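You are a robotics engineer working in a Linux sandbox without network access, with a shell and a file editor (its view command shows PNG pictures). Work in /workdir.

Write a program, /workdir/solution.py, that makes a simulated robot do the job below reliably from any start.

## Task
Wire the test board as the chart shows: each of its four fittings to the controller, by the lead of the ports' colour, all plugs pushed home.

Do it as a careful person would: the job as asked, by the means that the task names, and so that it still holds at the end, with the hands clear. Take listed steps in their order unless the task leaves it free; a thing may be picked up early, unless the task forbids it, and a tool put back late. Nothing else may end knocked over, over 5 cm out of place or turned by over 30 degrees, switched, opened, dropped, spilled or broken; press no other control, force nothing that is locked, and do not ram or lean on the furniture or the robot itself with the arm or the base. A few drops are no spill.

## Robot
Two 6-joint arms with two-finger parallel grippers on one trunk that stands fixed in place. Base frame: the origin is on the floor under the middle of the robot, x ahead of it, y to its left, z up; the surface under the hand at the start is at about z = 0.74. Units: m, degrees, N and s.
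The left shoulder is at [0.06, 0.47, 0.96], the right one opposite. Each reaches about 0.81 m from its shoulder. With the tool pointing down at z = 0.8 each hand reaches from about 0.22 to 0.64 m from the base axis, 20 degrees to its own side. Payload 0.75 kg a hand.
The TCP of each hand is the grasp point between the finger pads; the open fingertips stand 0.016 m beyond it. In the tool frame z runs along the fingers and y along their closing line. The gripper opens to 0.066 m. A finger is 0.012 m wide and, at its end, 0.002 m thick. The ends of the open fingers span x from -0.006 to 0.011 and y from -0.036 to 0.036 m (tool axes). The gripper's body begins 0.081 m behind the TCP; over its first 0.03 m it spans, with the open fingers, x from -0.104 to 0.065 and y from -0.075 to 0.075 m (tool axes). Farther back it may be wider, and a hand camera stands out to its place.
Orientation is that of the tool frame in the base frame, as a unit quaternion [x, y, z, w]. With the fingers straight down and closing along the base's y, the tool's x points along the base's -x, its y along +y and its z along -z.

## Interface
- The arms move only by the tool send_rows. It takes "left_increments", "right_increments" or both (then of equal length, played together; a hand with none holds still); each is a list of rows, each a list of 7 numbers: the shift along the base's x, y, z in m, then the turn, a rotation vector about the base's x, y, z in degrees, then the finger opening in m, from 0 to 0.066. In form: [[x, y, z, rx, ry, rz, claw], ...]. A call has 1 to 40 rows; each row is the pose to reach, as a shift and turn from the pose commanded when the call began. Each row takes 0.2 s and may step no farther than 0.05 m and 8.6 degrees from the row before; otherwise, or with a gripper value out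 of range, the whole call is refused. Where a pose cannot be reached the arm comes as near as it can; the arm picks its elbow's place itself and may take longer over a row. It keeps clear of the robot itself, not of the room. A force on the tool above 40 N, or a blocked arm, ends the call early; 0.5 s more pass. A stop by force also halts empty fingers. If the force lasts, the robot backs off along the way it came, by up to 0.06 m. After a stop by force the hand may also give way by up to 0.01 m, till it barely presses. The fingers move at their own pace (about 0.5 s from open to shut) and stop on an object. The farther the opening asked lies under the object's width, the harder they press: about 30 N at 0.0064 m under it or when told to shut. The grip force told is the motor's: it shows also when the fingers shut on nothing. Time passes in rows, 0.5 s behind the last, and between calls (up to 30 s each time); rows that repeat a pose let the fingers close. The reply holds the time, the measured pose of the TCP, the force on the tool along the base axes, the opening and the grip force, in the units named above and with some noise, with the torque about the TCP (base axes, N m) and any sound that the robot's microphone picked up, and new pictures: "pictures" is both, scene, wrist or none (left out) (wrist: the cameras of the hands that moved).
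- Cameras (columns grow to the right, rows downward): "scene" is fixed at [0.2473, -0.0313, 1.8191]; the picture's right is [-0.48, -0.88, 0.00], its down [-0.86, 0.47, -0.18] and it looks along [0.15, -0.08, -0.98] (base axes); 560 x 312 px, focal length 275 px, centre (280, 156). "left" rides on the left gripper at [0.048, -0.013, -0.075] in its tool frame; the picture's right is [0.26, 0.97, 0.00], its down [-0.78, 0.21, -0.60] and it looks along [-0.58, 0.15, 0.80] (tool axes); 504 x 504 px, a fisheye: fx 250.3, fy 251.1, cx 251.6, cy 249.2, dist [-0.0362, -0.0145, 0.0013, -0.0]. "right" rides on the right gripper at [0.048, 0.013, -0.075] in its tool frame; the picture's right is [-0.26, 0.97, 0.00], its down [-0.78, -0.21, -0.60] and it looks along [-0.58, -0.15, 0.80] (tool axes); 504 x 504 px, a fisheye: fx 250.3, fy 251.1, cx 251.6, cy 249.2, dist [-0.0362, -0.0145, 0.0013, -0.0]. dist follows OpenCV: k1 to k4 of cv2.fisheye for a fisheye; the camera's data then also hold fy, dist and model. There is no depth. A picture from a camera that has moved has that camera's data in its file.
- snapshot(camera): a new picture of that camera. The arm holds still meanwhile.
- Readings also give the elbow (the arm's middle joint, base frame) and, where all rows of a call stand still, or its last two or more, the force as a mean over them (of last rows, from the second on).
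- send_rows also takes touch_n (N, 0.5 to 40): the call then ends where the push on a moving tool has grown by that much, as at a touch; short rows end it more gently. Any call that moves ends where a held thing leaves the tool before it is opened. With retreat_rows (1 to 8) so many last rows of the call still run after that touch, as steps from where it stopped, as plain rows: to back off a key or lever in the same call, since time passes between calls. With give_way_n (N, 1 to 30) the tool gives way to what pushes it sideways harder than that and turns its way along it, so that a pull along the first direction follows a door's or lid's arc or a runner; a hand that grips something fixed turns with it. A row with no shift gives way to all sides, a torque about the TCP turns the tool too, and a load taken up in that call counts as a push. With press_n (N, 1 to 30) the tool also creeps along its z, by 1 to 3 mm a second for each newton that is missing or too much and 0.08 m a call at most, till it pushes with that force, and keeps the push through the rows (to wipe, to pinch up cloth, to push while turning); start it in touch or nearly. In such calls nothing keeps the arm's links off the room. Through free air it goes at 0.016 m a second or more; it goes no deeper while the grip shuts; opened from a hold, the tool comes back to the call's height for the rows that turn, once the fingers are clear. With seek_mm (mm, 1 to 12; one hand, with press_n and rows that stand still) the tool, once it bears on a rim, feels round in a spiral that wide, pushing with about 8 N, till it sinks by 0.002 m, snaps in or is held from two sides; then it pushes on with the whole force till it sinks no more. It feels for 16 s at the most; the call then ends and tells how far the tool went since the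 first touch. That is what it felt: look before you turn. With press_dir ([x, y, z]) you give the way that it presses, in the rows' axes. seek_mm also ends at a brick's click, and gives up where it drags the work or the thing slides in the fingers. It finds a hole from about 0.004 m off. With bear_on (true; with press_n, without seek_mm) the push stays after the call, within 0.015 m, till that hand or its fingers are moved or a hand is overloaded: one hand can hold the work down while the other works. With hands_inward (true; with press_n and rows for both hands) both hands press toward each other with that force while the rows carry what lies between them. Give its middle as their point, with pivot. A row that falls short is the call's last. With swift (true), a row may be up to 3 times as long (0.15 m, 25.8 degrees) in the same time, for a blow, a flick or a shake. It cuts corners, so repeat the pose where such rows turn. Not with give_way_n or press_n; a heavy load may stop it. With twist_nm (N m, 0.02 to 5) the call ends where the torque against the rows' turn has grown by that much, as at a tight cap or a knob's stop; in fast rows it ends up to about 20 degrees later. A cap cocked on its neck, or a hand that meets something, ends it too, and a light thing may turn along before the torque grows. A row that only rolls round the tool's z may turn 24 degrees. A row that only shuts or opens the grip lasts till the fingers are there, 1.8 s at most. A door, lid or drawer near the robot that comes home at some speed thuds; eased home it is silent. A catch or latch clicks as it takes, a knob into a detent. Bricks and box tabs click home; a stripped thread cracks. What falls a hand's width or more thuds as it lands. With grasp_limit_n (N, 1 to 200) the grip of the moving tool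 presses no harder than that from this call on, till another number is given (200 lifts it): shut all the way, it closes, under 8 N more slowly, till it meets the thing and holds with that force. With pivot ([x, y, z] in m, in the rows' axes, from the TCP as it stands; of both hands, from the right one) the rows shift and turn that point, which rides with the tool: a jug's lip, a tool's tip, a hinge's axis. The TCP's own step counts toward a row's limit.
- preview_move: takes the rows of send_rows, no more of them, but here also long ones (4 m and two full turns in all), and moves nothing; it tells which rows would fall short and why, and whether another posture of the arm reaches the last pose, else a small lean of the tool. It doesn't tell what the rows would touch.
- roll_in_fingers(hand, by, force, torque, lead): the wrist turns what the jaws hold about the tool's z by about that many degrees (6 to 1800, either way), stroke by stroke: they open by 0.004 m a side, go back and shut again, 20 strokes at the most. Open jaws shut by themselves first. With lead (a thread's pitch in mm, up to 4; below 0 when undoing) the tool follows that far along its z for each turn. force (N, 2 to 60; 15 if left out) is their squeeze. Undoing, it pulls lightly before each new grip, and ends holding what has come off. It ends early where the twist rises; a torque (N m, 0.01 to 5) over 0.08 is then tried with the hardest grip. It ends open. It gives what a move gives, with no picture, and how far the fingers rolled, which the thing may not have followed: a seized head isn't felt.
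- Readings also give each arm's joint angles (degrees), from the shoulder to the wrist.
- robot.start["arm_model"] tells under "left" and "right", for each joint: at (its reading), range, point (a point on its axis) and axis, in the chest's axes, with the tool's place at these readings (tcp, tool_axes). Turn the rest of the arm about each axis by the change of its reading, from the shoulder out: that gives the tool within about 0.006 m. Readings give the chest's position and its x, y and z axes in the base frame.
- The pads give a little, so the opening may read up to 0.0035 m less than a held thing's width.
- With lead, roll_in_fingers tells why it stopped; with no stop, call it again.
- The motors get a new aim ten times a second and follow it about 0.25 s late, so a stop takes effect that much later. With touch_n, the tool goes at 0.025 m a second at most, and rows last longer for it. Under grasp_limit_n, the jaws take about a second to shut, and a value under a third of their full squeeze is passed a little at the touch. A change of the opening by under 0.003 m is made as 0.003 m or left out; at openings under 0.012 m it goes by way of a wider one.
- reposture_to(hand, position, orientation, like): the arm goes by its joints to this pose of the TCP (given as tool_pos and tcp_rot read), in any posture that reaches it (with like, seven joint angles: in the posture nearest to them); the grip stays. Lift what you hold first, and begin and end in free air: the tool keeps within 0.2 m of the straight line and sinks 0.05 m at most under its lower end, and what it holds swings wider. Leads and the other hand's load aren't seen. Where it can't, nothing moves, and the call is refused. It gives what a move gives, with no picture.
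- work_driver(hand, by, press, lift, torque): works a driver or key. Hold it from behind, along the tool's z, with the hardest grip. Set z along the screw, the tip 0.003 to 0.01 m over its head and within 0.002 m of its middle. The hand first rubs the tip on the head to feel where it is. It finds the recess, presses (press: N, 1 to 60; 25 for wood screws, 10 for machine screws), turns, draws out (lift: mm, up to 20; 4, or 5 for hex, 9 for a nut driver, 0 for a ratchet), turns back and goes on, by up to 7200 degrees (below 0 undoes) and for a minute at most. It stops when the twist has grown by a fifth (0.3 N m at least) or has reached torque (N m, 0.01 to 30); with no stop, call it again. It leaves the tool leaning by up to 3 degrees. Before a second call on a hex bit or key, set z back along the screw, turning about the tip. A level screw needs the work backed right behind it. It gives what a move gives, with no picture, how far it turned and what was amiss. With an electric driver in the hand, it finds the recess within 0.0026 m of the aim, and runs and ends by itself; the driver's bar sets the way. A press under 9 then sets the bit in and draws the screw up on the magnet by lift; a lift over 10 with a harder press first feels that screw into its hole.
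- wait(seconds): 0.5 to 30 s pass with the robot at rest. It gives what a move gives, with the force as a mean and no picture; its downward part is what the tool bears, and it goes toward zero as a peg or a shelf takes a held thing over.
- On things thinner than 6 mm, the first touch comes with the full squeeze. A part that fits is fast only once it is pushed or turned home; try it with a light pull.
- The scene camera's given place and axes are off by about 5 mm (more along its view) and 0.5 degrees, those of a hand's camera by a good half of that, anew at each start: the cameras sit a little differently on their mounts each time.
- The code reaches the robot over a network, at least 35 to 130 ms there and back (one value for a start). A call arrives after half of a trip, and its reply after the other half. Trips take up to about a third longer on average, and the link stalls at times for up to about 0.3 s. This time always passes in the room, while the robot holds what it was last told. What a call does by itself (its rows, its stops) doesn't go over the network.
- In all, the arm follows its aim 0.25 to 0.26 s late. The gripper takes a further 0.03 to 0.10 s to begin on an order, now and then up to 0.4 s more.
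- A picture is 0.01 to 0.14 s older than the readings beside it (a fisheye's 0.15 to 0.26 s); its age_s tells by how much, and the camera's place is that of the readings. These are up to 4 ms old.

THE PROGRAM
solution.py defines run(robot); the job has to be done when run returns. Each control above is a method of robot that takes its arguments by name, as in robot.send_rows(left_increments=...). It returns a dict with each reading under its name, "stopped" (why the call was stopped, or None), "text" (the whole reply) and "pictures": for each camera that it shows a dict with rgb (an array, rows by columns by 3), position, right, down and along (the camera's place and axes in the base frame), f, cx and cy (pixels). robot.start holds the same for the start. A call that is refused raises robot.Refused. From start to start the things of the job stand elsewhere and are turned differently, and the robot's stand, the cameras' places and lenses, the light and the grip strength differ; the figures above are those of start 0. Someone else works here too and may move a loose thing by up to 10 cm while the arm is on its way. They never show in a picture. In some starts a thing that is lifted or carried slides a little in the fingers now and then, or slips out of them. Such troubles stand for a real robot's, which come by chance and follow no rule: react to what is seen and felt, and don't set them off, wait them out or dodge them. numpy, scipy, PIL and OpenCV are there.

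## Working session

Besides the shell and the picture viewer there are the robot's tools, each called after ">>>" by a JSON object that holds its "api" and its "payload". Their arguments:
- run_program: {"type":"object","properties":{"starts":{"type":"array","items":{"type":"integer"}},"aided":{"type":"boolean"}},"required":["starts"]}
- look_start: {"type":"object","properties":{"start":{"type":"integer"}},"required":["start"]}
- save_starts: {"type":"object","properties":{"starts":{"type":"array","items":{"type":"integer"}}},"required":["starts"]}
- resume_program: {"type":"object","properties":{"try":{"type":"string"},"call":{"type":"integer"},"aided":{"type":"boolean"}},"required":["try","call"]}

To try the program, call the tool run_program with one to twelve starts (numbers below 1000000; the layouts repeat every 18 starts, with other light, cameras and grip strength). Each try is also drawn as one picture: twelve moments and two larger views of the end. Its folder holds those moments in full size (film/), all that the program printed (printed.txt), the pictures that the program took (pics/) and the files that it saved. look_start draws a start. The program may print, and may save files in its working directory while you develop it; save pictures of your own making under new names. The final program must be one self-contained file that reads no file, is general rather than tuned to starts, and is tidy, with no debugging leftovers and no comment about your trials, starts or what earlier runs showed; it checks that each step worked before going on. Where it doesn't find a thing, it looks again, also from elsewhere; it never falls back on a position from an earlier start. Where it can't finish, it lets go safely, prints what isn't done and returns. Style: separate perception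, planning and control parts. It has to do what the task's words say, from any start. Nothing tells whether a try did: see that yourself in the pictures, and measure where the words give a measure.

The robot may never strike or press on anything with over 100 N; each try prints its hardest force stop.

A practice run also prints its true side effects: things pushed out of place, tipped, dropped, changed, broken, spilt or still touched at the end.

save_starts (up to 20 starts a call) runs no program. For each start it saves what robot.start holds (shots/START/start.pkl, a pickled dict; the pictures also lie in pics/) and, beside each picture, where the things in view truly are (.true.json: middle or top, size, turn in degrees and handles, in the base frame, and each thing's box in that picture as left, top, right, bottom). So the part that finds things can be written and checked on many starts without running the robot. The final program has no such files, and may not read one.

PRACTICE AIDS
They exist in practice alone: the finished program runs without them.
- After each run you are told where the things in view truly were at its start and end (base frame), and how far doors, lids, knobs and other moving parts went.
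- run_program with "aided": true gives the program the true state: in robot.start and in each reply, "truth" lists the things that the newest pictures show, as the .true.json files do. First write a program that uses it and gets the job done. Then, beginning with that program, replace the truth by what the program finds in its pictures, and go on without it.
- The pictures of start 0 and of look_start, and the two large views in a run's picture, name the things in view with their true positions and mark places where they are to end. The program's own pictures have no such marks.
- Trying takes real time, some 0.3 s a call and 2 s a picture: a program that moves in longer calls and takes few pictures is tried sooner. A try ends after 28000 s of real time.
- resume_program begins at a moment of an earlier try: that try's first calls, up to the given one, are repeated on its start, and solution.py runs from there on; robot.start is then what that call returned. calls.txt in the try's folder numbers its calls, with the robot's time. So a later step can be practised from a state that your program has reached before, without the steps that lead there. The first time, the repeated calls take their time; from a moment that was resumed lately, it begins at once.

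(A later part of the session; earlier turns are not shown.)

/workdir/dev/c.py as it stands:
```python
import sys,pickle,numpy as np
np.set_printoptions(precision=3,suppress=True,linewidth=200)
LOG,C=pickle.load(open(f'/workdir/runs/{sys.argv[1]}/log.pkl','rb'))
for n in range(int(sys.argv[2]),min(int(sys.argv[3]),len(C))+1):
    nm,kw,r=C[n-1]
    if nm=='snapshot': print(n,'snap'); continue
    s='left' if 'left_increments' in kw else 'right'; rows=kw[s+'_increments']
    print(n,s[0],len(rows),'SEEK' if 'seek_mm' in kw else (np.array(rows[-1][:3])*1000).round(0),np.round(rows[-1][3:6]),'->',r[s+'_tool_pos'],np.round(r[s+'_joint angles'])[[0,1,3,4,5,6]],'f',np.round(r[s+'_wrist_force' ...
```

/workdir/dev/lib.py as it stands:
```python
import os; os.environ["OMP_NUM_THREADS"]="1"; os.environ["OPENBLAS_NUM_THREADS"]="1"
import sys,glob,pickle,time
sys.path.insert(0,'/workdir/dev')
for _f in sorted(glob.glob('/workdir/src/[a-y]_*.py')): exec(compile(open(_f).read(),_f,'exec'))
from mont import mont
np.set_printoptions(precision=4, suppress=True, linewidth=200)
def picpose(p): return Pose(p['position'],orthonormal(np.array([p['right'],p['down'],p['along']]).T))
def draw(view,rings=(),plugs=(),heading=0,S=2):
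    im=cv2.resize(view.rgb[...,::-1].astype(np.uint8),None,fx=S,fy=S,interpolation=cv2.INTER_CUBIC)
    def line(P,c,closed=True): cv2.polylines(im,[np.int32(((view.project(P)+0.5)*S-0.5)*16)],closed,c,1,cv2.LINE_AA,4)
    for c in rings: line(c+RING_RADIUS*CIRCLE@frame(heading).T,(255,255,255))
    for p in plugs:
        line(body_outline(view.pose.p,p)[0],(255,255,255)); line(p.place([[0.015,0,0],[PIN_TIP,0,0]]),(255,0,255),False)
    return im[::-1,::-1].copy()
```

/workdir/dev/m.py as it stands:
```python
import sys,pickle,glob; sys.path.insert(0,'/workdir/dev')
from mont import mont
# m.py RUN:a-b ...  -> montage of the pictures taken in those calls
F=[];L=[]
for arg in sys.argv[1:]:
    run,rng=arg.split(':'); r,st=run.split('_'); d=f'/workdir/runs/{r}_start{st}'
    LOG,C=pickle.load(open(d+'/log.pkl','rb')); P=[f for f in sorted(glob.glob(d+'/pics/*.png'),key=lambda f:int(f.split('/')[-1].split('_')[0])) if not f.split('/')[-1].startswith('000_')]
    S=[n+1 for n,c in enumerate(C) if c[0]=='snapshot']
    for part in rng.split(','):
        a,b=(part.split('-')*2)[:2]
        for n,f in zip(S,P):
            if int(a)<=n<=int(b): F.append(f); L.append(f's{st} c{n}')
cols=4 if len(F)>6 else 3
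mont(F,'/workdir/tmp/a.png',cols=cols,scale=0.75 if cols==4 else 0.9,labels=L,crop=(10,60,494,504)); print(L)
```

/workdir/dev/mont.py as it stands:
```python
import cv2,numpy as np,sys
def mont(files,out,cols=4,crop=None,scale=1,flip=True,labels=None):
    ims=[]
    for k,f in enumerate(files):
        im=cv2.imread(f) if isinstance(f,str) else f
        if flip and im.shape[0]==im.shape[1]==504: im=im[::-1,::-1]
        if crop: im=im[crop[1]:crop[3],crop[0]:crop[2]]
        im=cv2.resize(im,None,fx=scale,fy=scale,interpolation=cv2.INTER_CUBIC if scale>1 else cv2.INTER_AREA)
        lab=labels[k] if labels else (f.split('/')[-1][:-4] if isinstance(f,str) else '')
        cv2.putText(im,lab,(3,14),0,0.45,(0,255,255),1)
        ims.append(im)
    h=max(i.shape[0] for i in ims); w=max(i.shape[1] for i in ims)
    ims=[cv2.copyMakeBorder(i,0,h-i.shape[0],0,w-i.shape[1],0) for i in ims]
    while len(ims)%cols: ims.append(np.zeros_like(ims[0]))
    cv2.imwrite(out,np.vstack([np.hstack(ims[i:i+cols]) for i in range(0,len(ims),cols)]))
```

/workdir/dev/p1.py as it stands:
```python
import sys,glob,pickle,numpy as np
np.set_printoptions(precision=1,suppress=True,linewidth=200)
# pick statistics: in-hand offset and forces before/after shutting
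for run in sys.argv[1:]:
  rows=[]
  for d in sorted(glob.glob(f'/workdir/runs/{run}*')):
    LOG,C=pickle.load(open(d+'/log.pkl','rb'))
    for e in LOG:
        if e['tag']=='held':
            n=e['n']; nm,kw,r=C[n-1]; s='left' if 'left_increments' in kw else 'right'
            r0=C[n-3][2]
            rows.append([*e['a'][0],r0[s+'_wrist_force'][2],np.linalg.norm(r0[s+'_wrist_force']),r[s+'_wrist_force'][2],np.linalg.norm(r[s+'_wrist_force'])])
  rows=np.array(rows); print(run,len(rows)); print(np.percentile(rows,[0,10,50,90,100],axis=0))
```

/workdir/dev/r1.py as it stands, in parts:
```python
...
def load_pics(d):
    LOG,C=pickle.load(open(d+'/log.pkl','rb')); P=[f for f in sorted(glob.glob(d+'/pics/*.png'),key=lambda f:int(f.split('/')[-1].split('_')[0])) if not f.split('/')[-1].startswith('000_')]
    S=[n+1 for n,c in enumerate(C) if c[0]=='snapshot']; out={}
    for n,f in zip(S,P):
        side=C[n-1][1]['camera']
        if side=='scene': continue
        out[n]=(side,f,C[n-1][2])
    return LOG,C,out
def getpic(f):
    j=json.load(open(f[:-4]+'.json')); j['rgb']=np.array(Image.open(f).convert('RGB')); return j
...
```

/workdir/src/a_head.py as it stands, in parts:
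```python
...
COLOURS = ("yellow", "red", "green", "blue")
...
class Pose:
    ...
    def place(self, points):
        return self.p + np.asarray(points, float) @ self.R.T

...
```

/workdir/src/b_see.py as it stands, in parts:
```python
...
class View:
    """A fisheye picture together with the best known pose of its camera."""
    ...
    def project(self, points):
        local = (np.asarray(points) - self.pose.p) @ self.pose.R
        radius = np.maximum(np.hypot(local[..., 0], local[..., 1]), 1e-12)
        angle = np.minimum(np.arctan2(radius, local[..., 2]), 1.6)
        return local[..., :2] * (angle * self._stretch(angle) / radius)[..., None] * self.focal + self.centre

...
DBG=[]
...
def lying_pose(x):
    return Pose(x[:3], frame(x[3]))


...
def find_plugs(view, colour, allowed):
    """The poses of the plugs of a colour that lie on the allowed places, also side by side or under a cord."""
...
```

>>> {"api": "run_program", "payload": {"starts": [10,11,13,14,17,12], "aided": true}}

```text
start 10: the program ran to its end; ended at 606 s after 409 calls; force stops 0; side effects: none; picture: runs/020_start10/film.png
truly, at the start (base frame, m): red lead middle [0.342, -0.026, 0.745]; red plug middle [0.42, 0.069, 0.747], turned -53.0 degrees; red plug middle [0.449, 0.016, 0.747], turned -52.0 degrees; yellow lead middle [0.283, 0.259, 0.743]; yellow plug middle [0.399, 0.284, 0.747], turned -93.0 degrees; yellow plug middle [0.397, 0.224, 0.747], turned -93.0 degrees; blue lead middle [0.325, -0.139, 0.743]; blue plug middle [0.414, -0.217, 0.747], turned -118.0 degrees; blue plug middle [0.442, -0.164, 0.747], turned -118.0 degrees; green lead middle [0.311, -0.049, 0.744]; green plug middle [0.424, -0.086, 0.747], turned -96.0 degrees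; green plug middle [0.427, -0.028, 0.747], turned -92.0 degrees; wiring chart middle [0.755, 0.072, 0.873], turned -92.0 degrees
truly, at the end (base frame, m): red lead middle [0.432, 0.133, 0.781]; red plug middle [0.478, 0.307, 0.779], turned 89.0 degrees; red plug middle [0.479, 0.035, 0.778], turned -90.0 degrees; yellow lead middle [0.368, 0.142, 0.759]; yellow plug middle [0.479, 0.2, 0.779], turned -90.0 degrees; yellow plug middle [0.479, 0.085, 0.778], turned -90.0 degrees; blue lead middle [0.367, -0.124, 0.763]; blue plug middle [0.479, -0.18, 0.778], turned -90.0 degrees; blue plug middle [0.479, -0.065, 0.779], turned -90.0 degrees; green lead middle [0.43, -0.107, 0.778]; green plug middle [0.478, -0.285, 0.779], turned -104.0 degrees; green plug middle [0.479, -0.013, 0.779], turned -95.0 degrees; brown box lid flap middle [0.375, 0.583, 0.741], turned to 0.0 degrees (shut 90.0, open 0.0); brown box right lid wing middle [0.264, 0.681, 0.741], turned to 0.0 degrees (shut 90.0, open 0.0); brown box lid middle [0.375, 0.684, 0.741], turned to 0.0 degrees (shut 90.0, open 0.0); brown box left lid wing middle [0.486, 0.681, 0.741], turned to 0.0 degrees (shut 90.0, open 0.0)
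truly, parts that move: brown box lid flap turns from 90 (shut) to 0 (open) degrees: 0 at the start, 0 to 0 on the way, 0 at the end; brown box lid turns from 90 (shut) to 0 (open) degrees: 0 at the start, 0 to 0 on the way, 0 at the end; brown box right lid wing turns from 90 (shut) to 0 (open) degrees: 0 at the start, 0 to 0 on the way, 0 at the end; brown box left lid wing turns from 90 (shut) to 0 (open) degrees: 0 at the start, 0 to 0 on the way, 0 at the end

start 11: the program ran to its end; ended at 467 s after 334 calls; force stops 0; side effects: none; picture: runs/020_start11/film.png
truly, at the start (base frame, m): red lead middle [0.306, 0.139, 0.743]; red plug middle [0.425, 0.148, 0.747], turned -101.0 degrees; red plug middle [0.414, 0.089, 0.747], turned -101.0 degrees; yellow lead middle [0.266, 0.265, 0.743]; yellow plug middle [0.383, 0.246, 0.747], turned -114.0 degrees; yellow plug middle [0.359, 0.191, 0.747], turned -114.0 degrees; blue lead middle [0.348, -0.212, 0.743]; blue plug middle [0.464, -0.242, 0.747], turned -90.0 degrees; blue plug middle [0.463, -0.182, 0.747], turned -90.0 degrees; green lead middle [0.334, -0.125, 0.743]; green plug middle [0.45, -0.099, 0.747], turned -63.0 degrees; green plug middle [0.422, -0.046, 0.747], turned -63.0 degrees
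truly, at the end (base frame, m): red lead middle [0.391, 0.172, 0.763]; red plug middle [0.479, 0.31, 0.779], turned -90.0 degrees; red plug middle [0.479, 0.035, 0.778], turned -90.0 degrees; yellow lead middle [0.368, 0.144, 0.759]; yellow plug middle [0.479, 0.2, 0.779], turned -90.0 degrees; yellow plug middle [0.479, 0.085, 0.778], turned -90.0 degrees; blue lead middle [0.367, -0.122, 0.759]; blue plug middle [0.478, -0.179, 0.779], turned -91.0 degrees; blue plug middle [0.479, -0.065, 0.779], turned -90.0 degrees; green lead middle [0.392, -0.151, 0.764]; green plug middle [0.479, -0.29, 0.778], turned -91.0 degrees; green plug middle [0.479, -0.015, 0.779], turned -90.0 degrees; brown box lid flap middle [0.375, 0.583, 0.741], turned to 0.0 degrees (shut 90.0, open 0.0); brown box lid middle [0.375, 0.684, 0.741], turned to 0.0 degrees (shut 90.0, open 0.0); brown box left lid wing middle [0.486, 0.681, 0.741], turned to 0.0 degrees (shut 90.0, open 0.0)
truly, parts that move: brown box lid flap turns from 90 (shut) to 0 (open) degrees: 0 at the start, 0 to 0 on the way, 0 at the end; brown box lid turns from 90 (shut) to 0 (open) degrees: 0 at the start, 0 to 0 on the way, 0 at the end; brown box right lid wing turns from 90 (shut) to 0 (open) degrees: 0 at the start, 0 to 0 on the way, 0 at the end; brown box left lid wing turns from 90 (shut) to 0 (open) degrees: 0 at the start, 0 to 0 on the way, 0 at the end; brown box back wall turns from 90 (shut) to 0 (open) degrees: -0 at the start, -0 to -0 on the way, -0 at the end

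start 13: the program ran to its end; ended at 578 s after 403 calls; force stops 0; side effects: none; picture: runs/020_start13/film.png
truly, at the start (base frame, m): red lead middle [0.266, 0.092, 0.743]; red plug middle [0.384, 0.083, 0.747], turned -109.0 degrees; red plug middle [0.364, 0.026, 0.747], turned -109.0 degrees; yellow lead middle [0.258, 0.279, 0.743]; yellow plug middle [0.371, 0.242, 0.747], turned -123.0 degrees; yellow plug middle [0.338, 0.192, 0.747], turned -123.0 degrees; blue lead middle [0.345, -0.31, 0.743]; blue plug middle [0.462, -0.325, 0.747], turned -83.0 degrees; blue plug middle [0.455, -0.266, 0.747], turned -83.0 degrees; green lead middle [0.322, -0.004, 0.743]; green plug middle [0.425, -0.058, 0.747], turned -107.0 degrees
truly, at the end (base frame, m): red lead middle [0.391, 0.172, 0.765]; red plug middle [0.479, 0.31, 0.779], turned -90.0 degrees; red plug middle [0.479, 0.035, 0.779], turned -90.0 degrees; yellow lead middle [0.368, 0.143, 0.76]; yellow plug middle [0.479, 0.2, 0.779], turned -90.0 degrees; yellow plug middle [0.479, 0.085, 0.78], turned -90.0 degrees; blue lead middle [0.368, -0.123, 0.758]; blue plug middle [0.479, -0.18, 0.778], turned -90.0 degrees; blue plug middle [0.479, -0.065, 0.778], turned -90.0 degrees; green lead middle [0.392, -0.154, 0.764]; green plug middle [0.479, -0.29, 0.78], turned -90.0 degrees; green plug middle [0.479, -0.015, 0.778], turned -89.0 degrees; brown box lid flap middle [0.375, 0.583, 0.741], turned to 0.0 degrees (shut 90.0, open 0.0); brown box right lid wing middle [0.264, 0.681, 0.741], turned to 0.0 degrees (shut 90.0, open 0.0); brown box lid middle [0.375, 0.684, 0.741], turned to 0.0 degrees (shut 90.0, open 0.0); brown box left lid wing middle [0.486,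 0.681, 0.741], turned to 0.0 degrees (shut 90.0, open 0.0)
truly, parts that move: brown box lid flap turns from 90 (shut) to 0 (open) degrees: 0 at the start, 0 to 0 on the way, 0 at the end; brown box lid turns from 90 (shut) to 0 (open) degrees: 0 at the start, 0 to 0 on the way, 0 at the end; brown box right lid wing turns from 90 (shut) to 0 (open) degrees: 0 at the start, 0 to 0 on the way, 0 at the end; brown box left lid wing turns from 90 (shut) to 0 (open) degrees: 0 at the start, 0 to 0 on the way, 0 at the end; brown box back wall turns from 90 (shut) to 0 (open) degrees: -0 at the start, -0 to -0 on the way, -0 at the end

start 14: the program ran to its end; ended at 610 s after 400 calls; force stops 0; side effects: none; picture: runs/020_start14/film.png
truly, at the start (base frame, m): red lead middle [0.317, 0.062, 0.743]; red plug middle [0.436, 0.054, 0.747], turned -109.0 degrees; red plug middle [0.417, -0.003, 0.747], turned -109.0 degrees; yellow lead middle [0.331, 0.159, 0.743]; yellow plug middle [0.446, 0.189, 0.747], turned -90.0 degrees; yellow plug middle [0.446, 0.129, 0.747], turned -90.0 degrees; blue lead middle [0.345, -0.238, 0.743]; blue plug middle [0.463, -0.249, 0.747], turned -81.0 degrees; blue plug middle [0.453, -0.19, 0.747], turned -81.0 degrees; green lead middle [0.344, -0.138, 0.743]; green plug middle [0.461, -0.154, 0.747], turned -83.0 degrees; green plug middle [0.454, -0.094, 0.747], turned -83.0 degrees
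truly, at the end (base frame, m): red lead middle [0.39, 0.175, 0.764]; red plug middle [0.479, 0.31, 0.778], turned -89.0 degrees; red plug middle [0.479, 0.036, 0.778], turned -92.0 degrees; yellow lead middle [0.368, 0.145, 0.757]; yellow plug middle [0.479, 0.2, 0.778], turned -90.0 degrees; yellow plug middle [0.479, 0.085, 0.778], turned -90.0 degrees; blue lead middle [0.368, -0.123, 0.759]; blue plug middle [0.479, -0.18, 0.778], turned -90.0 degrees; blue plug middle [0.479, -0.065, 0.779], turned -90.0 degrees; green lead middle [0.392, -0.151, 0.764]; green plug middle [0.479, -0.29, 0.779], turned -91.0 degrees; green plug middle [0.479, -0.015, 0.779], turned -89.0 degrees; brown box lid flap middle [0.375, 0.583, 0.741], turned to 0.0 degrees (shut 90.0, open 0.0); brown box lid middle [0.375, 0.684, 0.741], turned to 0.0 degrees (shut 90.0, open 0.0); brown box left lid wing middle [0.486, 0.681, 0.741], turned to 0.0 degrees (shut 90.0, open 0.0)
truly, parts that move: brown box lid flap turns from 90 (shut) to 0 (open) degrees: 0 at the start, 0 to 0 on the way, 0 at the end; brown box lid turns from 90 (shut) to 0 (open) degrees: 0 at the start, 0 to 0 on the way, 0 at the end; brown box right lid wing turns from 90 (shut) to 0 (open) degrees: 0 at the start, 0 to 0 on the way, 0 at the end; brown box left lid wing turns from 90 (shut) to 0 (open) degrees: 0 at the start, 0 to 0 on the way, 0 at the end

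start 17: the program ran to its end; ended at 972 s after 583 calls; force stops 0; side effects: none; picture: runs/020_start17/film.png
truly, at the start (base frame, m): red lead middle [0.344, 0.115, 0.743]; red plug middle [0.46, 0.139, 0.747], turned -93.0 degrees; red plug middle [0.457, 0.079, 0.747], turned -93.0 degrees; yellow lead middle [0.362, 0.28, 0.743]; yellow plug middle [0.481, 0.275, 0.747], turned -107.0 degrees; yellow plug middle [0.464, 0.218, 0.747], turned -107.0 degrees; blue lead middle [0.324, -0.141, 0.743]; blue plug middle [0.412, -0.221, 0.747], turned -118.0 degrees; blue plug middle [0.44, -0.168, 0.747], turned -118.0 degrees; green lead middle [0.373, -0.007, 0.743]; green plug middle [0.479, -0.06, 0.747], turned -102.0 degrees; green plug middle [0.492, -0.001, 0.747], turned -102.0 degrees
truly, at the end (base frame, m): red lead middle [0.441, 0.224, 0.765]; red plug middle [0.529, 0.36, 0.778], turned -89.0 degrees; red plug middle [0.529, 0.085, 0.779], turned -91.0 degrees; yellow lead middle [0.418, 0.193, 0.757]; yellow plug middle [0.529, 0.25, 0.778], turned -90.0 degrees; yellow plug middle [0.529, 0.135, 0.778], turned -90.0 degrees; blue lead middle [0.418, -0.073, 0.758]; blue plug middle [0.529, -0.13, 0.779], turned -90.0 degrees; blue plug middle [0.529, -0.015, 0.778], turned -90.0 degrees; green lead middle [0.442, -0.102, 0.763]; green plug middle [0.529, -0.24, 0.778], turned -90.0 degrees; green plug middle [0.529, 0.035, 0.779], turned -90.0 degrees; brown box lid flap middle [0.425, 0.633, 0.741], turned to 0.0 degrees (shut 90.0, open 0.0); brown box right lid wing middle [0.314, 0.731, 0.741], turned to 0.0 degrees (shut 90.0, open 0.0); brown box lid middle [0.425, 0.734, 0.741], turned to 0.0 degrees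 (shut 90.0, open 0.0)
truly, parts that move: brown box lid flap turns from 90 (shut) to 0 (open) degrees: 0 at the start, 0 to 0 on the way, 0 at the end; brown box right lid wing turns from 90 (shut) to 0 (open) degrees: 0 at the start, 0 to 0 on the way, 0 at the end; brown box lid turns from 90 (shut) to 0 (open) degrees: 0 at the start, 0 to 0 on the way, 0 at the end; brown box left lid wing turns from 90 (shut) to 0 (open) degrees: 0 at the start, 0 to 0 on the way, 0 at the end

start 12: the program ran to its end; ended at 577 s after 414 calls; force stops 0; side effects: none; picture: runs/020_start12/film.png
truly, at the start (base frame, m): red lead middle [0.269, -0.034, 0.743]; red plug middle [0.352, 0.051, 0.747], turned -59.0 degrees; red plug middle [0.383, -0.001, 0.747], turned -59.0 degrees; yellow lead middle [0.282, 0.26, 0.743]; yellow plug middle [0.393, 0.218, 0.747], turned -125.0 degrees; yellow plug middle [0.359, 0.169, 0.747], turned -125.0 degrees; blue lead middle [0.337, -0.303, 0.743]; blue plug middle [0.453, -0.277, 0.747], turned -63.0 degrees; blue plug middle [0.426, -0.223, 0.747], turned -63.0 degrees; green lead middle [0.323, -0.109, 0.743]; green plug middle [0.435, -0.148, 0.747], turned -95.0 degrees; green plug middle [0.439, -0.089, 0.747], turned -95.0 degrees
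truly, at the end (base frame, m): red lead middle [0.391, 0.122, 0.763]; red plug middle [0.479, 0.26, 0.778], turned -90.0 degrees; red plug middle [0.479, -0.015, 0.778], turned -90.0 degrees; yellow lead middle [0.368, 0.093, 0.759]; yellow plug middle [0.479, 0.15, 0.779], turned -90.0 degrees; yellow plug middle [0.479, 0.035, 0.778], turned -90.0 degrees; blue lead middle [0.368, -0.173, 0.759]; blue plug middle [0.479, -0.23, 0.779], turned -90.0 degrees; blue plug middle [0.479, -0.115, 0.779], turned -89.0 degrees; green lead middle [0.392, -0.202, 0.765]; green plug middle [0.479, -0.34, 0.779], turned -90.0 degrees; green plug middle [0.479, -0.065, 0.779], turned -89.0 degrees; brown box lid flap middle [0.375, 0.533, 0.741], turned to 0.0 degrees (shut 90.0, open 0.0); brown box lid middle [0.375, 0.634, 0.741], turned to 0.0 degrees (shut 90.0, open 0.0); brown box left lid wing middle [0.486, 0.631, 0.741], turned to 0.0 degrees (shut 90.0, open 0.0)
truly, parts that move: brown box lid flap turns from 90 (shut) to 0 (open) degrees: 0 at the start, 0 to 0 on the way, 0 at the end; brown box lid turns from 90 (shut) to 0 (open) degrees: 0 at the start, 0 to 0 on the way, 0 at the end; brown box right lid wing turns from 90 (shut) to 0 (open) degrees: 0 at the start, 0 to 0 on the way, 0 at the end; brown box left lid wing turns from 90 (shut) to 0 (open) degrees: 0 at the start, 0 to 0 on the way, 0 at the end; brown box back wall turns from 90 (shut) to 0 (open) degrees: -0 at the start, -0 to -0 on the way, -0 at the end
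```

```bash
cd /workdir; python3 dev/s.py 020; python3 dev/p1.py 020; python3 dev/s.py 020 10 17
```

```text
020_start10 408 |r~ h? h? h |r +15 |y +15 |y +15 |g +12 |g~ h |b +15 |b +15 |r MOVED@308(red) |g +9 |r MOVED@349(red) h |r +12 END@408(8 r-1,0 g-1,0) ## 
020_start11 333 |g +12 |r +15 |y +12 |y +12 |g~ h |b +15 |b +12 |r +12 |g +12 END@333(8 b-1,0) ## 
020_start12 413 |r +15 |r~ h |y +12 |y X[-3.  -1.2 -1.4]@136 15 +15 |g +15 |g~ h |b +15 |b +15 |r +15 r:1.9 |g +18 r:2.0 AGAIN@385(red 0.002 21 ) END@413(8 ) ## 
020_start13 402 |r~ h |g~ h |g +18 |y h? h |y +12 h |b h? h? h |r +15 |y +15 |r +12 |b +12 |b +12 |g +15 END@402(8 ) ## 
020_start14 399 |r~ h |g +15 |b +15 |r +12 h |y +15 |r~ h |r~ h |y +15 |g~ h |b +15 |g +15 |r +15 END@399(8 ) ## 
020_start17 582 |g +9 |g~ h |b +15 |r +12 h? h |r~ h |r~ h |r~ h |y +15 y:1.4 |y +15 |b +15 |g +15 |r DRAW@352(red 4.0 1.9 0.081 10) SETBACK@360(the fingers shut to 0.0014 m, which is not the red lead) h? h |r MOVED@369(red) h |r MOVED@375(red) h |r DRAW@381(red 3.9 1.9 0.082 10) SETBACK@389(the fingers shut to 0.0012 m, which is not the red lead) h? h |r DRAW@398(red 3.5 1.9 0.082 10) SETBACK@405(the fingers shut to 0.0010 m, which is not the red lead) h? h |r MOVED@414(red) h |r MOVED@420(red) h |r MOVED@426(red) h |r MOVED@432(red) h |r MOVED@438(red) h |r MOVED@444(red) h? SS |r MOVED@454(red) h |r MOVED@460(red) h |r MOVED@466(red) h? SS |r MOVED@476(red) h |r MOVED@482(red) h |r MOVED@488(red) h |r MOVED@494(red) h |r MOVED@500(red) h |r MOVED@506(red) h |r MOVED@512(red) h? SS |r MOVED@522(red) h |r MOVED@528(red) h |r +12 END@582(8 ) ## 
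020 65
[[-4.1 -2.4  8.8 -3.2  0.7 -1.2  0.4]
 [-2.3 -1.7 10.1 -2.1  1.1 -0.5  0.9]
 [-0.2 -0.3 12.  -0.9  3.3  0.2  3.5]
 [ 1.   2.1 14.3  0.4  6.1  1.   6.4]
 [ 3.   4.2 16.9  2.3 12.5  2.1 11.2]]
020_start10 408 
  44 r424,66,36>308 l30 c5~ LAY@58([0.414, 0.146, 0.747] -0.19 4.747) h? h? h 
  70 r471,23,19>33 l30 c3 +15 r:0.6 
  106 y400,222,-3>82 l15 c1 +15 y:0.1 
  143 y406,279,40>198 l25 c0 +15 y:-0.1 
  177 g399,-43,-67>-18 l30 c2 +12 g:0.0 
  214 g410,-84,-39>-292 r30 c2~ LAY@227([0.387, -0.129, 0.747] -0.133 2.208) h 
  235 b443,-167,-23>-66 r25 c0 +15 b:0.1 
  270 b419,-219,-30>-181 r25 c0 +15 b:-0.1 
  304 r432,153,43>310 l25 c0 MOVED@308(red) 
  308 g407,-130,-35>-290 r25 c0 +9 g:-0.3 
  345 r413,135,47>310 l25 c0 MOVED@349(red) h 
  352 r349,20,107>310 l10 c3 +12 r:0.2 r:0.2 y:-0.6 y:-0.2 r:0.8 g:-0.1 b:-1.8 b:0.0 g:-2.3 END@408(8 r-1,0 g-1,0) ## 
020_start17 582 
  22 g491,-7,-12>28 l35 c2 +9 g:-0.4 
  56 g479,-64,-13>-244 r30 c1~ LAY@68([0.457, -0.081, 0.747] -0.392 0.859) h 
  76 b435,-171,-28>-17 r30 c2 +15 b:0.5 
  110 r460,136,-4>358 l20 c1 +12 r:0.4 h? h 
  149 r449,109,-60>81 l20 c3~ LAY@160([0.459, 0.081, 0.747] -0.429 1.996) h 
  168 r455,84,-54>80 l20 c3~ LAY@180([0.459, 0.081, 0.747] -0.421 1.983) h 
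  188 r457,79,-50>79 l20 c3~ LAY@199([0.459, 0.08, 0.747] -0.433 1.982) h 
  207 y462,213,-18>129 l20 c2 +15 y:1.4 
  240 y485,271,2>245 l25 c2 +15 y:0.2 
  274 b414,-220,-56>-136 r25 c0 +15 b:-1.1 
  311 g465,-87,-28>-246 r25 c0 +15 g:-0.7 
  348 r464,85,-47>79 l25 c1 DRAW@352(red 4.0 1.9 0.081 10) SETBACK@360(the fingers shut to 0.0014 m, which is not the red lead) h? h 
  366 r468,86,-58>79 l25 c1 MOVED@369(red) h 
  372 r468,87,-57>79 l25 c1 MOVED@375(red) h 
  378 r468,87,-57>79 l25 c1 DRAW@381(red 3.9 1.9 0.082 10) SETBACK@389(the fingers shut to 0.0012 m, which is not the red lead) h? h 
  395 r470,86,-60>79 l25 c0 DRAW@398(red 3.5 1.9 0.082 10) SETBACK@405(the fingers shut to 0.0010 m, which is not the red lead) h? h 
  411 r470,86,-60>79 l25 c0 MOVED@414(red) h 
  417 r470,88,-60>79 l25 c0 MOVED@420(red) h 
  423 r470,88,-60>79 l25 c0 MOVED@426(red) h 
  429 r470,88,-60>79 l25 c0 MOVED@432(red) h 
  435 r470,87,-60>79 l25 c0 MOVED@438(red) h 
  441 r470,88,-60>79 l25 c0 MOVED@444(red) h? SS 
  451 r472,86,-55>79 l25 c1 MOVED@454(red) h 
  457 r470,88,-60>79 l25 c0 MOVED@460(red) h 
  463 r470,88,-60>79 l25 c0 MOVED@466(red) h? SS 
  473 r471,86,-55>79 l25 c1 MOVED@476(red) h 
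  479 r470,88,-60>79 l25 c0 MOVED@482(red) h 
  485 r470,88,-60>79 l25 c0 MOVED@488(red) h 
  491 r470,88,-60>79 l25 c0 MOVED@494(red) h 
  497 r470,88,-60>79 l25 c0 MOVED@500(red) h 
  503 r470,87,-61>79 l25 c0 MOVED@506(red) h 
  509 r470,87,-60>79 l25 c0 MOVED@512(red) h? SS 
  519 r471,87,-54>79 l25 c1 MOVED@522(red) h 
  525 r470,87,-60>79 l25 c0 MOVED@528(red) h 
  531 r470,88,-60>79 l25 c0 +12 r:-0.4 r:0.7 y:0.4 y:1.2 r:-0.4 g:-0.2 b:0.1 b:-0.8 g:-0.4 END@582(8 ) ## 
```

```bash
cd /workdir; python3 dev/m.py 020_17:352,366,369,372,375,381,388,411,414,417,531,535; ls runs/020_start10/film; grep -n " map\| PLAN\|MOVED" runs/020_start17/notes.txt | sed -n 24,32p
```

```text
['s17 c352', 's17 c366', 's17 c369', 's17 c372', 's17 c375', 's17 c381', 's17 c411', 's17 c414', 's17 c417', 's17 c531']
00_0s.png
01_26s.png
02_55s.png
03_111s.png
04_142s.png
05_182s.png
06_215s.png
07_277s.png
08_350s.png
09_432s.png
10_536s.png
11_606s.png
198:348 PLAN red [0.464 0.085 0.747] -47 to [0.544 0.079 0.779] left 25 0 0 1.1 0 False 
203:366 map 
204:366 PLAN red [0.468 0.086 0.747] -58 to [0.544 0.079 0.779] left 25 0 0 0.6 0 False 
205:369 MOVED red 
207:372 map 
208:372 PLAN red [0.468 0.087 0.747] -57 to [0.544 0.079 0.779] left 25 0 0 0.6 0 False 
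209:375 MOVED red 
211:378 map 
212:378 PLAN red [0.468 0.087 0.747] -57 to [0.544 0.079 0.779] left 25 0 0 0.6 0 False 
```

View /workdir/tmp/a.png

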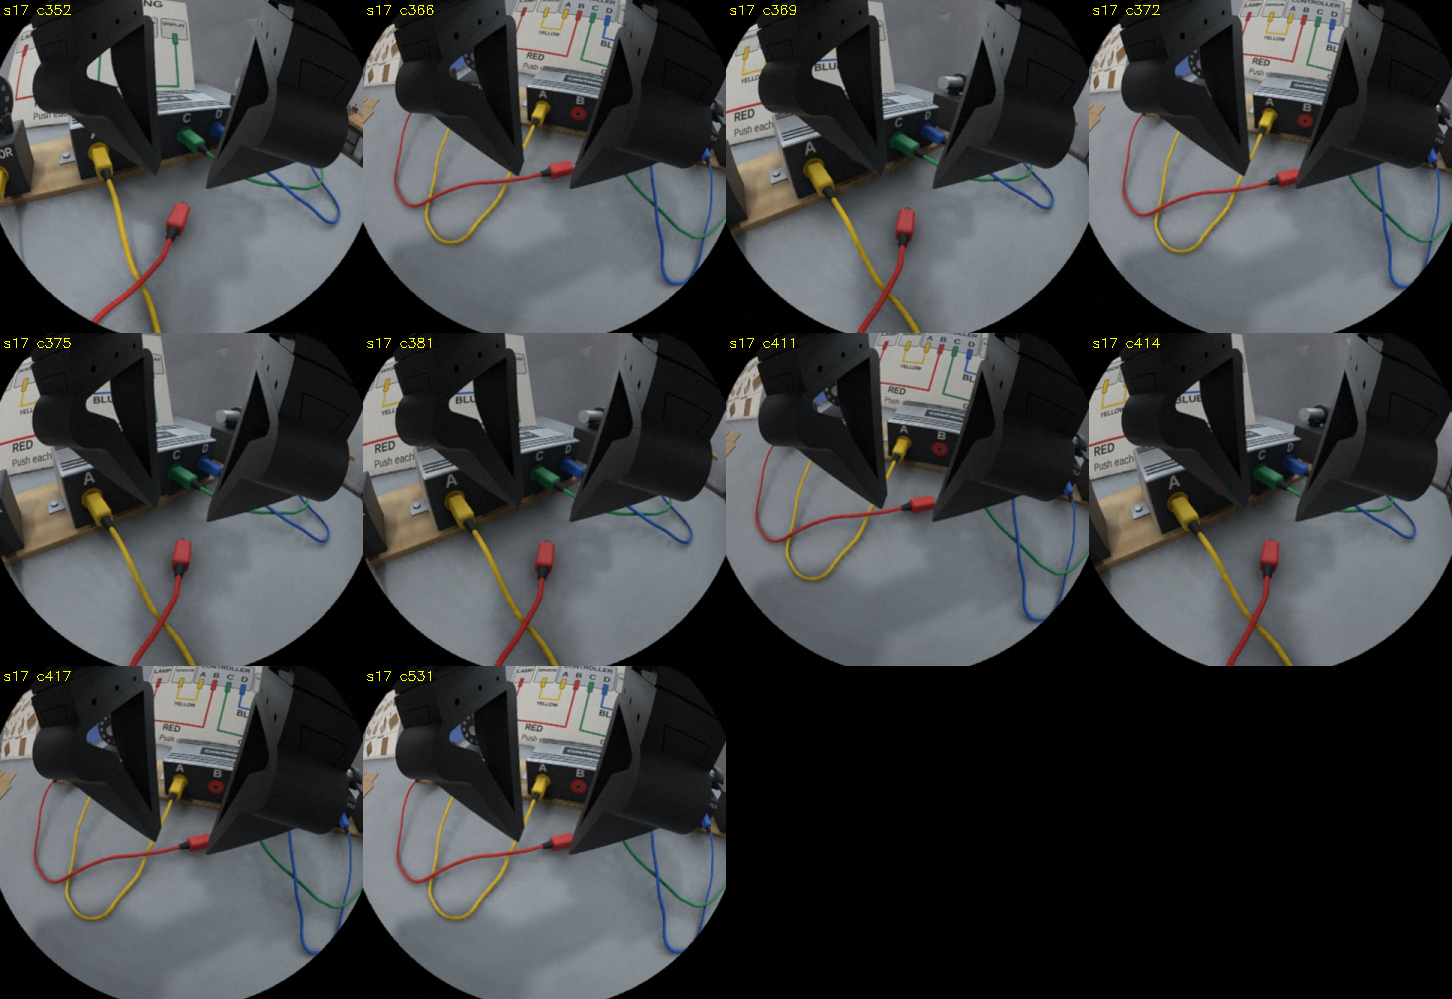

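```bash
cd /workdir; cat dev/r6.py; cat dev/r1.py; python3 dev/r6.py 020_start17 r369 r375 r381 r414 r417; python3 dev/c.py 020_start17 355 364
```

```text
from r1 import *
d='runs/'+sys.argv[1]; LOG,C,P=load_pics(d); T=[]
for a in sys.argv[2:]:
    c=[k for k in COLOURS if k[0]==a[0]][0]; n=int(a[1:]); pic=getpic(P[n][1]); v=View(pic,picpose(pic)); DBG.clear()
    F=find_plugs(v,c,lambda p:p[:,0]<0.5); print(n,[(x[1].tolist(),*map(float,x[2:])) for x in DBG],[(t['centre'],t['yaw']+90,t['tilt']) for t in P[n][2].get('truth') or [] if t['name']==c+' plug'])
    T.append(cv2.resize(draw(v,plugs=F)[300:,100:-100],None,fx=.45,fy=.45,interpolation=cv2.INTER_AREA))
while len(T)%4: T.append(T[0]*0)
cv2.imwrite('tmp/a.png',np.vstack([np.hstack(T[i:i+4]) for i in range(0,len(T),4)]))
from lib import *
import json
from PIL import Image
def load_pics(d):
    LOG,C=pickle.load(open(d+'/log.pkl','rb')); P=[f for f in sorted(glob.glob(d+'/pics/*.png'),key=lambda f:int(f.split('/')[-1].split('_')[0])) if not f.split('/')[-1].startswith('000_')]
    S=[n+1 for n,c in enumerate(C) if c[0]=='snapshot']; out={}
    for n,f in zip(S,P):
        side=C[n-1][1]['camera']
        if side=='scene': continue
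        out[n]=(side,f,C[n-1][2])
    return LOG,C,out
def getpic(f):
    j=json.load(open(f[:-4]+'.json')); j['rgb']=np.array(Image.open(f).convert('RGB')); return j
if __name__=='__main__':
    d='runs/'+sys.argv[1]; LOG,C,P=load_pics(d)
    print(os.listdir(d+'/pics')[5:10], open(P[min(P)][1][:-4]+'.json').read()[:600])
    for n in sorted(P)[:int(sys.argv[2])]:
        side,f,r=P[n]; pic=getpic(f); v=View(pic,picpose(pic))
        print(n,side,[(c[0],p.round(3).tolist()) for c,p in find_rings(v,0)])
369 [([0.463, 0.091, 0.75, -51.736], 0.94, 0.92, 1.25, 1.0)] [([0.529, 0.36, 0.778], 1.0, 92), ([0.467, 0.092, 0.75], -50.0, 79)]
375 [([0.463, 0.091, 0.75, -51.751], 0.94, 0.95, 1.25, 1.0)] [([0.529, 0.36, 0.778], 1.0, 92), ([0.467, 0.092, 0.75], -50.0, 79)]
381 [([0.463, 0.091, 0.75, -51.646], 0.96, 0.99, 1.26, 1.0)] [([0.529, 0.36, 0.778], 1.0, 92), ([0.467, 0.092, 0.75], -50.0, 79)]
414 [([0.466, 0.091, 0.749, -53.263], 0.94, 0.94, 1.28, 1.0)] [([0.529, 0.36, 0.778], 1.0, 92), ([0.469, 0.092, 0.75], -52.0, 78)]
417 [([0.478, 0.091, 0.752, -60.864], 0.74, 1.57, 1.32, 1.0)] [([0.529, 0.36, 0.778], 1.0, 92), ([0.469, 0.092, 0.75], -52.0, 78)]
355 l 3 [ 6. -6.  4.] [-1. -1.  0.] -> [0.4227, 0.1586, 0.7755] [ 40.  36.  96.   4.  41. -34.] f [-5.  5.  3.] 0.0178 528.3  
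356 l 3 [-2.  3.  7.] [-1.  0.  1.] -> [0.42, 0.1592, 0.7741] [ 40.  35.  96.   5.  40. -33.] f [ 6. -5. -4.] 0.0178 529.5  
357 l 5 [  2.  -1. -31.] [ 0.  0. -1.] -> [0.4219, 0.1583, 0.756] [ 40.  38.  96.   5.  38. -34.] f [-8.  6. 11.] 0.0175 531.1  
358 l 4 [-0. -0.  9.] [-0. -0.  0.] -> [0.4217, 0.158, 0.7566] [ 40.  38.  96.   5.  38. -34.] f [-3.  2.  0.] 0.0178 532.5  
359 l 4 [0. 0. 0.] [0. 0. 0.] -> [0.423, 0.1567, 0.7568] [ 40.  38.  96.   5.  38. -34.] f [ 1. -2. -0.] 0.0014 534.0  
360 l 4 [0. 0. 0.] [0. 0. 0.] -> [0.4225, 0.1579, 0.7567] [ 40.  38.  96.   5.  38. -34.] f [ 0. -1.  0.] 0.0283 535.6  
361 l 4 [-1.  8. 34.] [ 0. -0.  0.] -> [0.4207, 0.1628, 0.7853] [ 39.  34.  96.   5.  42. -34.] f [ 5. -5. -4.] 0.0283 537.1  
362 l 5 [ 5. -4. 75.] [-0. -1.  0.] -> [0.4242, 0.1617, 0.8557] [ 39.  27.  93.   3.  53. -32.] f [-1. -0. -4.] 0.0283 538.8  
363 l 13 [-78.  -5.  -3.] [-3. -2. 67.] -> [0.3527, 0.1568, 0.8617] [ 52.  20. 103. -15.  52.  59.] f [ 6. -6. -2.] 0.0283 542.1  
364 snap
```

```bash
cd /workdir; cat dev/lib.py | head -50; cat > dev/r7.py <<'E'
from r1 import *
d='runs/'+sys.argv[1]; LOG,C,P=load_pics(d); T=[]
for a in sys.argv[2:]:
    c=[k for k in COLOURS if k[0]==a[0]][0]; n=int(a[1:]); pic=getpic(P[n][1]); v=View(pic,picpose(pic)); DBG.clear()
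    F=find_plugs(v,c,lambda p:p[:,0]<0.5)
    for x in DBG:
        plug=lying_pose(x[1]); px=v.project(plug.p).astype(int)
        im=np.clip(v.rgb,0,255).astype(np.uint8)[...,::-1].copy(); m=np.repeat(v.masks[c][...,None]*200,3,2)
        out=[]
        for I in (im,m):
            I=cv2.resize(I,None,fx=3,fy=3,interpolation=cv2.INTER_NEAREST)
            pts=[[-x, y, 0.001] for x in (0.0195, 0.021, 0.0225) for y in (-0.001, 0.001)]+[[-x,y,-0.002] for x in (0.031,0.035,0.039) for y in (-0.006,0,0.006)]+[[x, y, -0.007] for x in (-0.035, 0.035) for y in (-0.016, 0.016)]
            for q in v.project(plug.place(pts)): cv2.circle(I,tuple(np.round(q*3+1).astype(int).tolist()),2,(0,255,0),-1)
            I=np.pad(I,((200,200),(200,200),(0,0))); out.append(I[px[1]*3:px[1]*3+400,px[0]*3+50:px[0]*3+350])
        T.append(np.hstack(out))
cv2.imwrite('tmp/a.png',np.hstack(T))
E
python3 dev/r7.py 020_start17 r369 r417
```

```text
import os; os.environ["OMP_NUM_THREADS"]="1"; os.environ["OPENBLAS_NUM_THREADS"]="1"
import sys,glob,pickle,time
sys.path.insert(0,'/workdir/dev')
for _f in sorted(glob.glob('/workdir/src/[a-y]_*.py')): exec(compile(open(_f).read(),_f,'exec'))
from mont import mont
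np.set_printoptions(precision=4, suppress=True, linewidth=200)
def picpose(p): return Pose(p['position'],orthonormal(np.array([p['right'],p['down'],p['along']]).T))
def draw(view,rings=(),plugs=(),heading=0,S=2):
    im=cv2.resize(view.rgb[...,::-1].astype(np.uint8),None,fx=S,fy=S,interpolation=cv2.INTER_CUBIC)
    def line(P,c,closed=True): cv2.polylines(im,[np.int32(((view.project(P)+0.5)*S-0.5)*16)],closed,c,1,cv2.LINE_AA,4)
    for c in rings: line(c+RING_RADIUS*CIRCLE@frame(heading).T,(255,255,255))
    for p in plugs:
        line(body_outline(view.pose.p,p)[0],(255,255,255)); line(p.place([[0.015,0,0],[PIN_TIP,0,0]]),(255,0,255),False)
    return im[::-1,::-1].copy()
```

View /workdir/tmp/a.png

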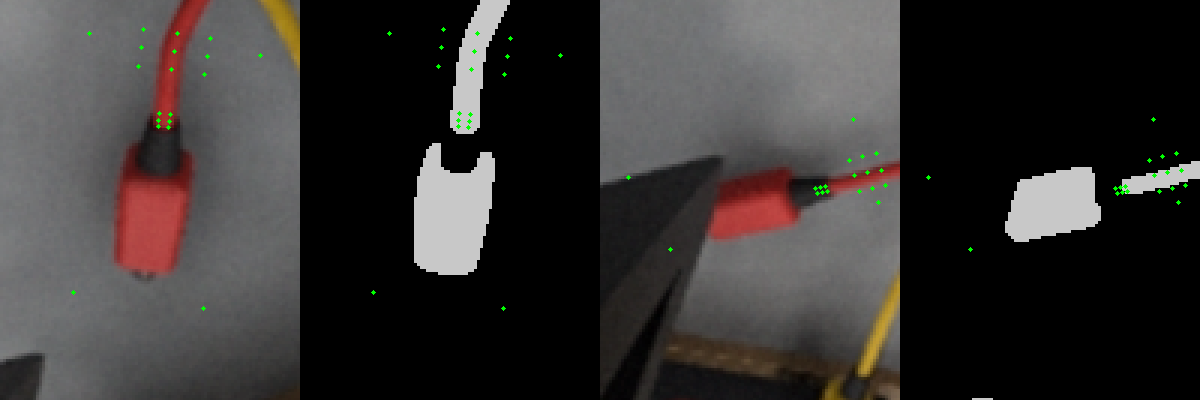

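```bash
cd /workdir; python3 - <<'E'
import glob,pickle
for d in sorted(glob.glob('runs/*')):
    try: LOG,C=pickle.load(open(d+'/log.pkl','rb'))
    except Exception: continue
    out=[]
    for n,(nm,kw,r) in enumerate(C):
        for s in ('left','right'):
            if s+'_increments' in kw and r[s+'_width']<0.009: out.append((n+1,r[s+'_width'],r[s+'_grasp_force']))
    if out: print(d,out[:14])
E
python3 - <<'E'
from PIL import Image
im=Image.open('/workdir/runs/020_start10/film.png'); print(im.size)
E
python3 dev/m.py 020_10:349-408
```

```text
runs/016_start4 [(235, 0.0, 22.0)]
runs/016_start7 [(166, 0.0, 25.5)]
runs/019_start10 [(182, 0.0025, 26.6), (183, 0.0025, 26.6), (184, 0.0025, 26.8), (185, 0.0025, 26.6), (186, 0.0025, 26.7), (312, 0.0022, 27.3), (313, 0.0019, 26.9), (314, 0.0019, 27.4), (315, 0.0019, 27.3), (316, 0.0019, 26.4), (553, 0.0022, 26.9), (554, 0.0022, 26.5), (555, 0.0022, 27.1), (556, 0.0022, 26.7)]
runs/019_start16 [(359, 0.0019, 33.3), (360, 0.0019, 33.6), (361, 0.0019, 33.2), (362, 0.0019, 33.3), (363, 0.0019, 33.3)]
runs/019_start8 [(291, 0.0019, 32.8), (292, 0.0017, 33.0), (293, 0.0017, 32.7), (294, 0.0017, 33.2), (295, 0.0017, 33.1)]
runs/020_start17 [(359, 0.0014, 32.6), (388, 0.0012, 33.2), (404, 0.001, 32.3)]
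(1280, 1000)
['s10 c349', 's10 c352', 's10 c355', 's10 c359', 's10 c362', 's10 c365', 's10 c370', 's10 c390', 's10 c392', 's10 c394', 's10 c396', 's10 c398', 's10 c400', 's10 c403', 's10 c405', 's10 c407']
```

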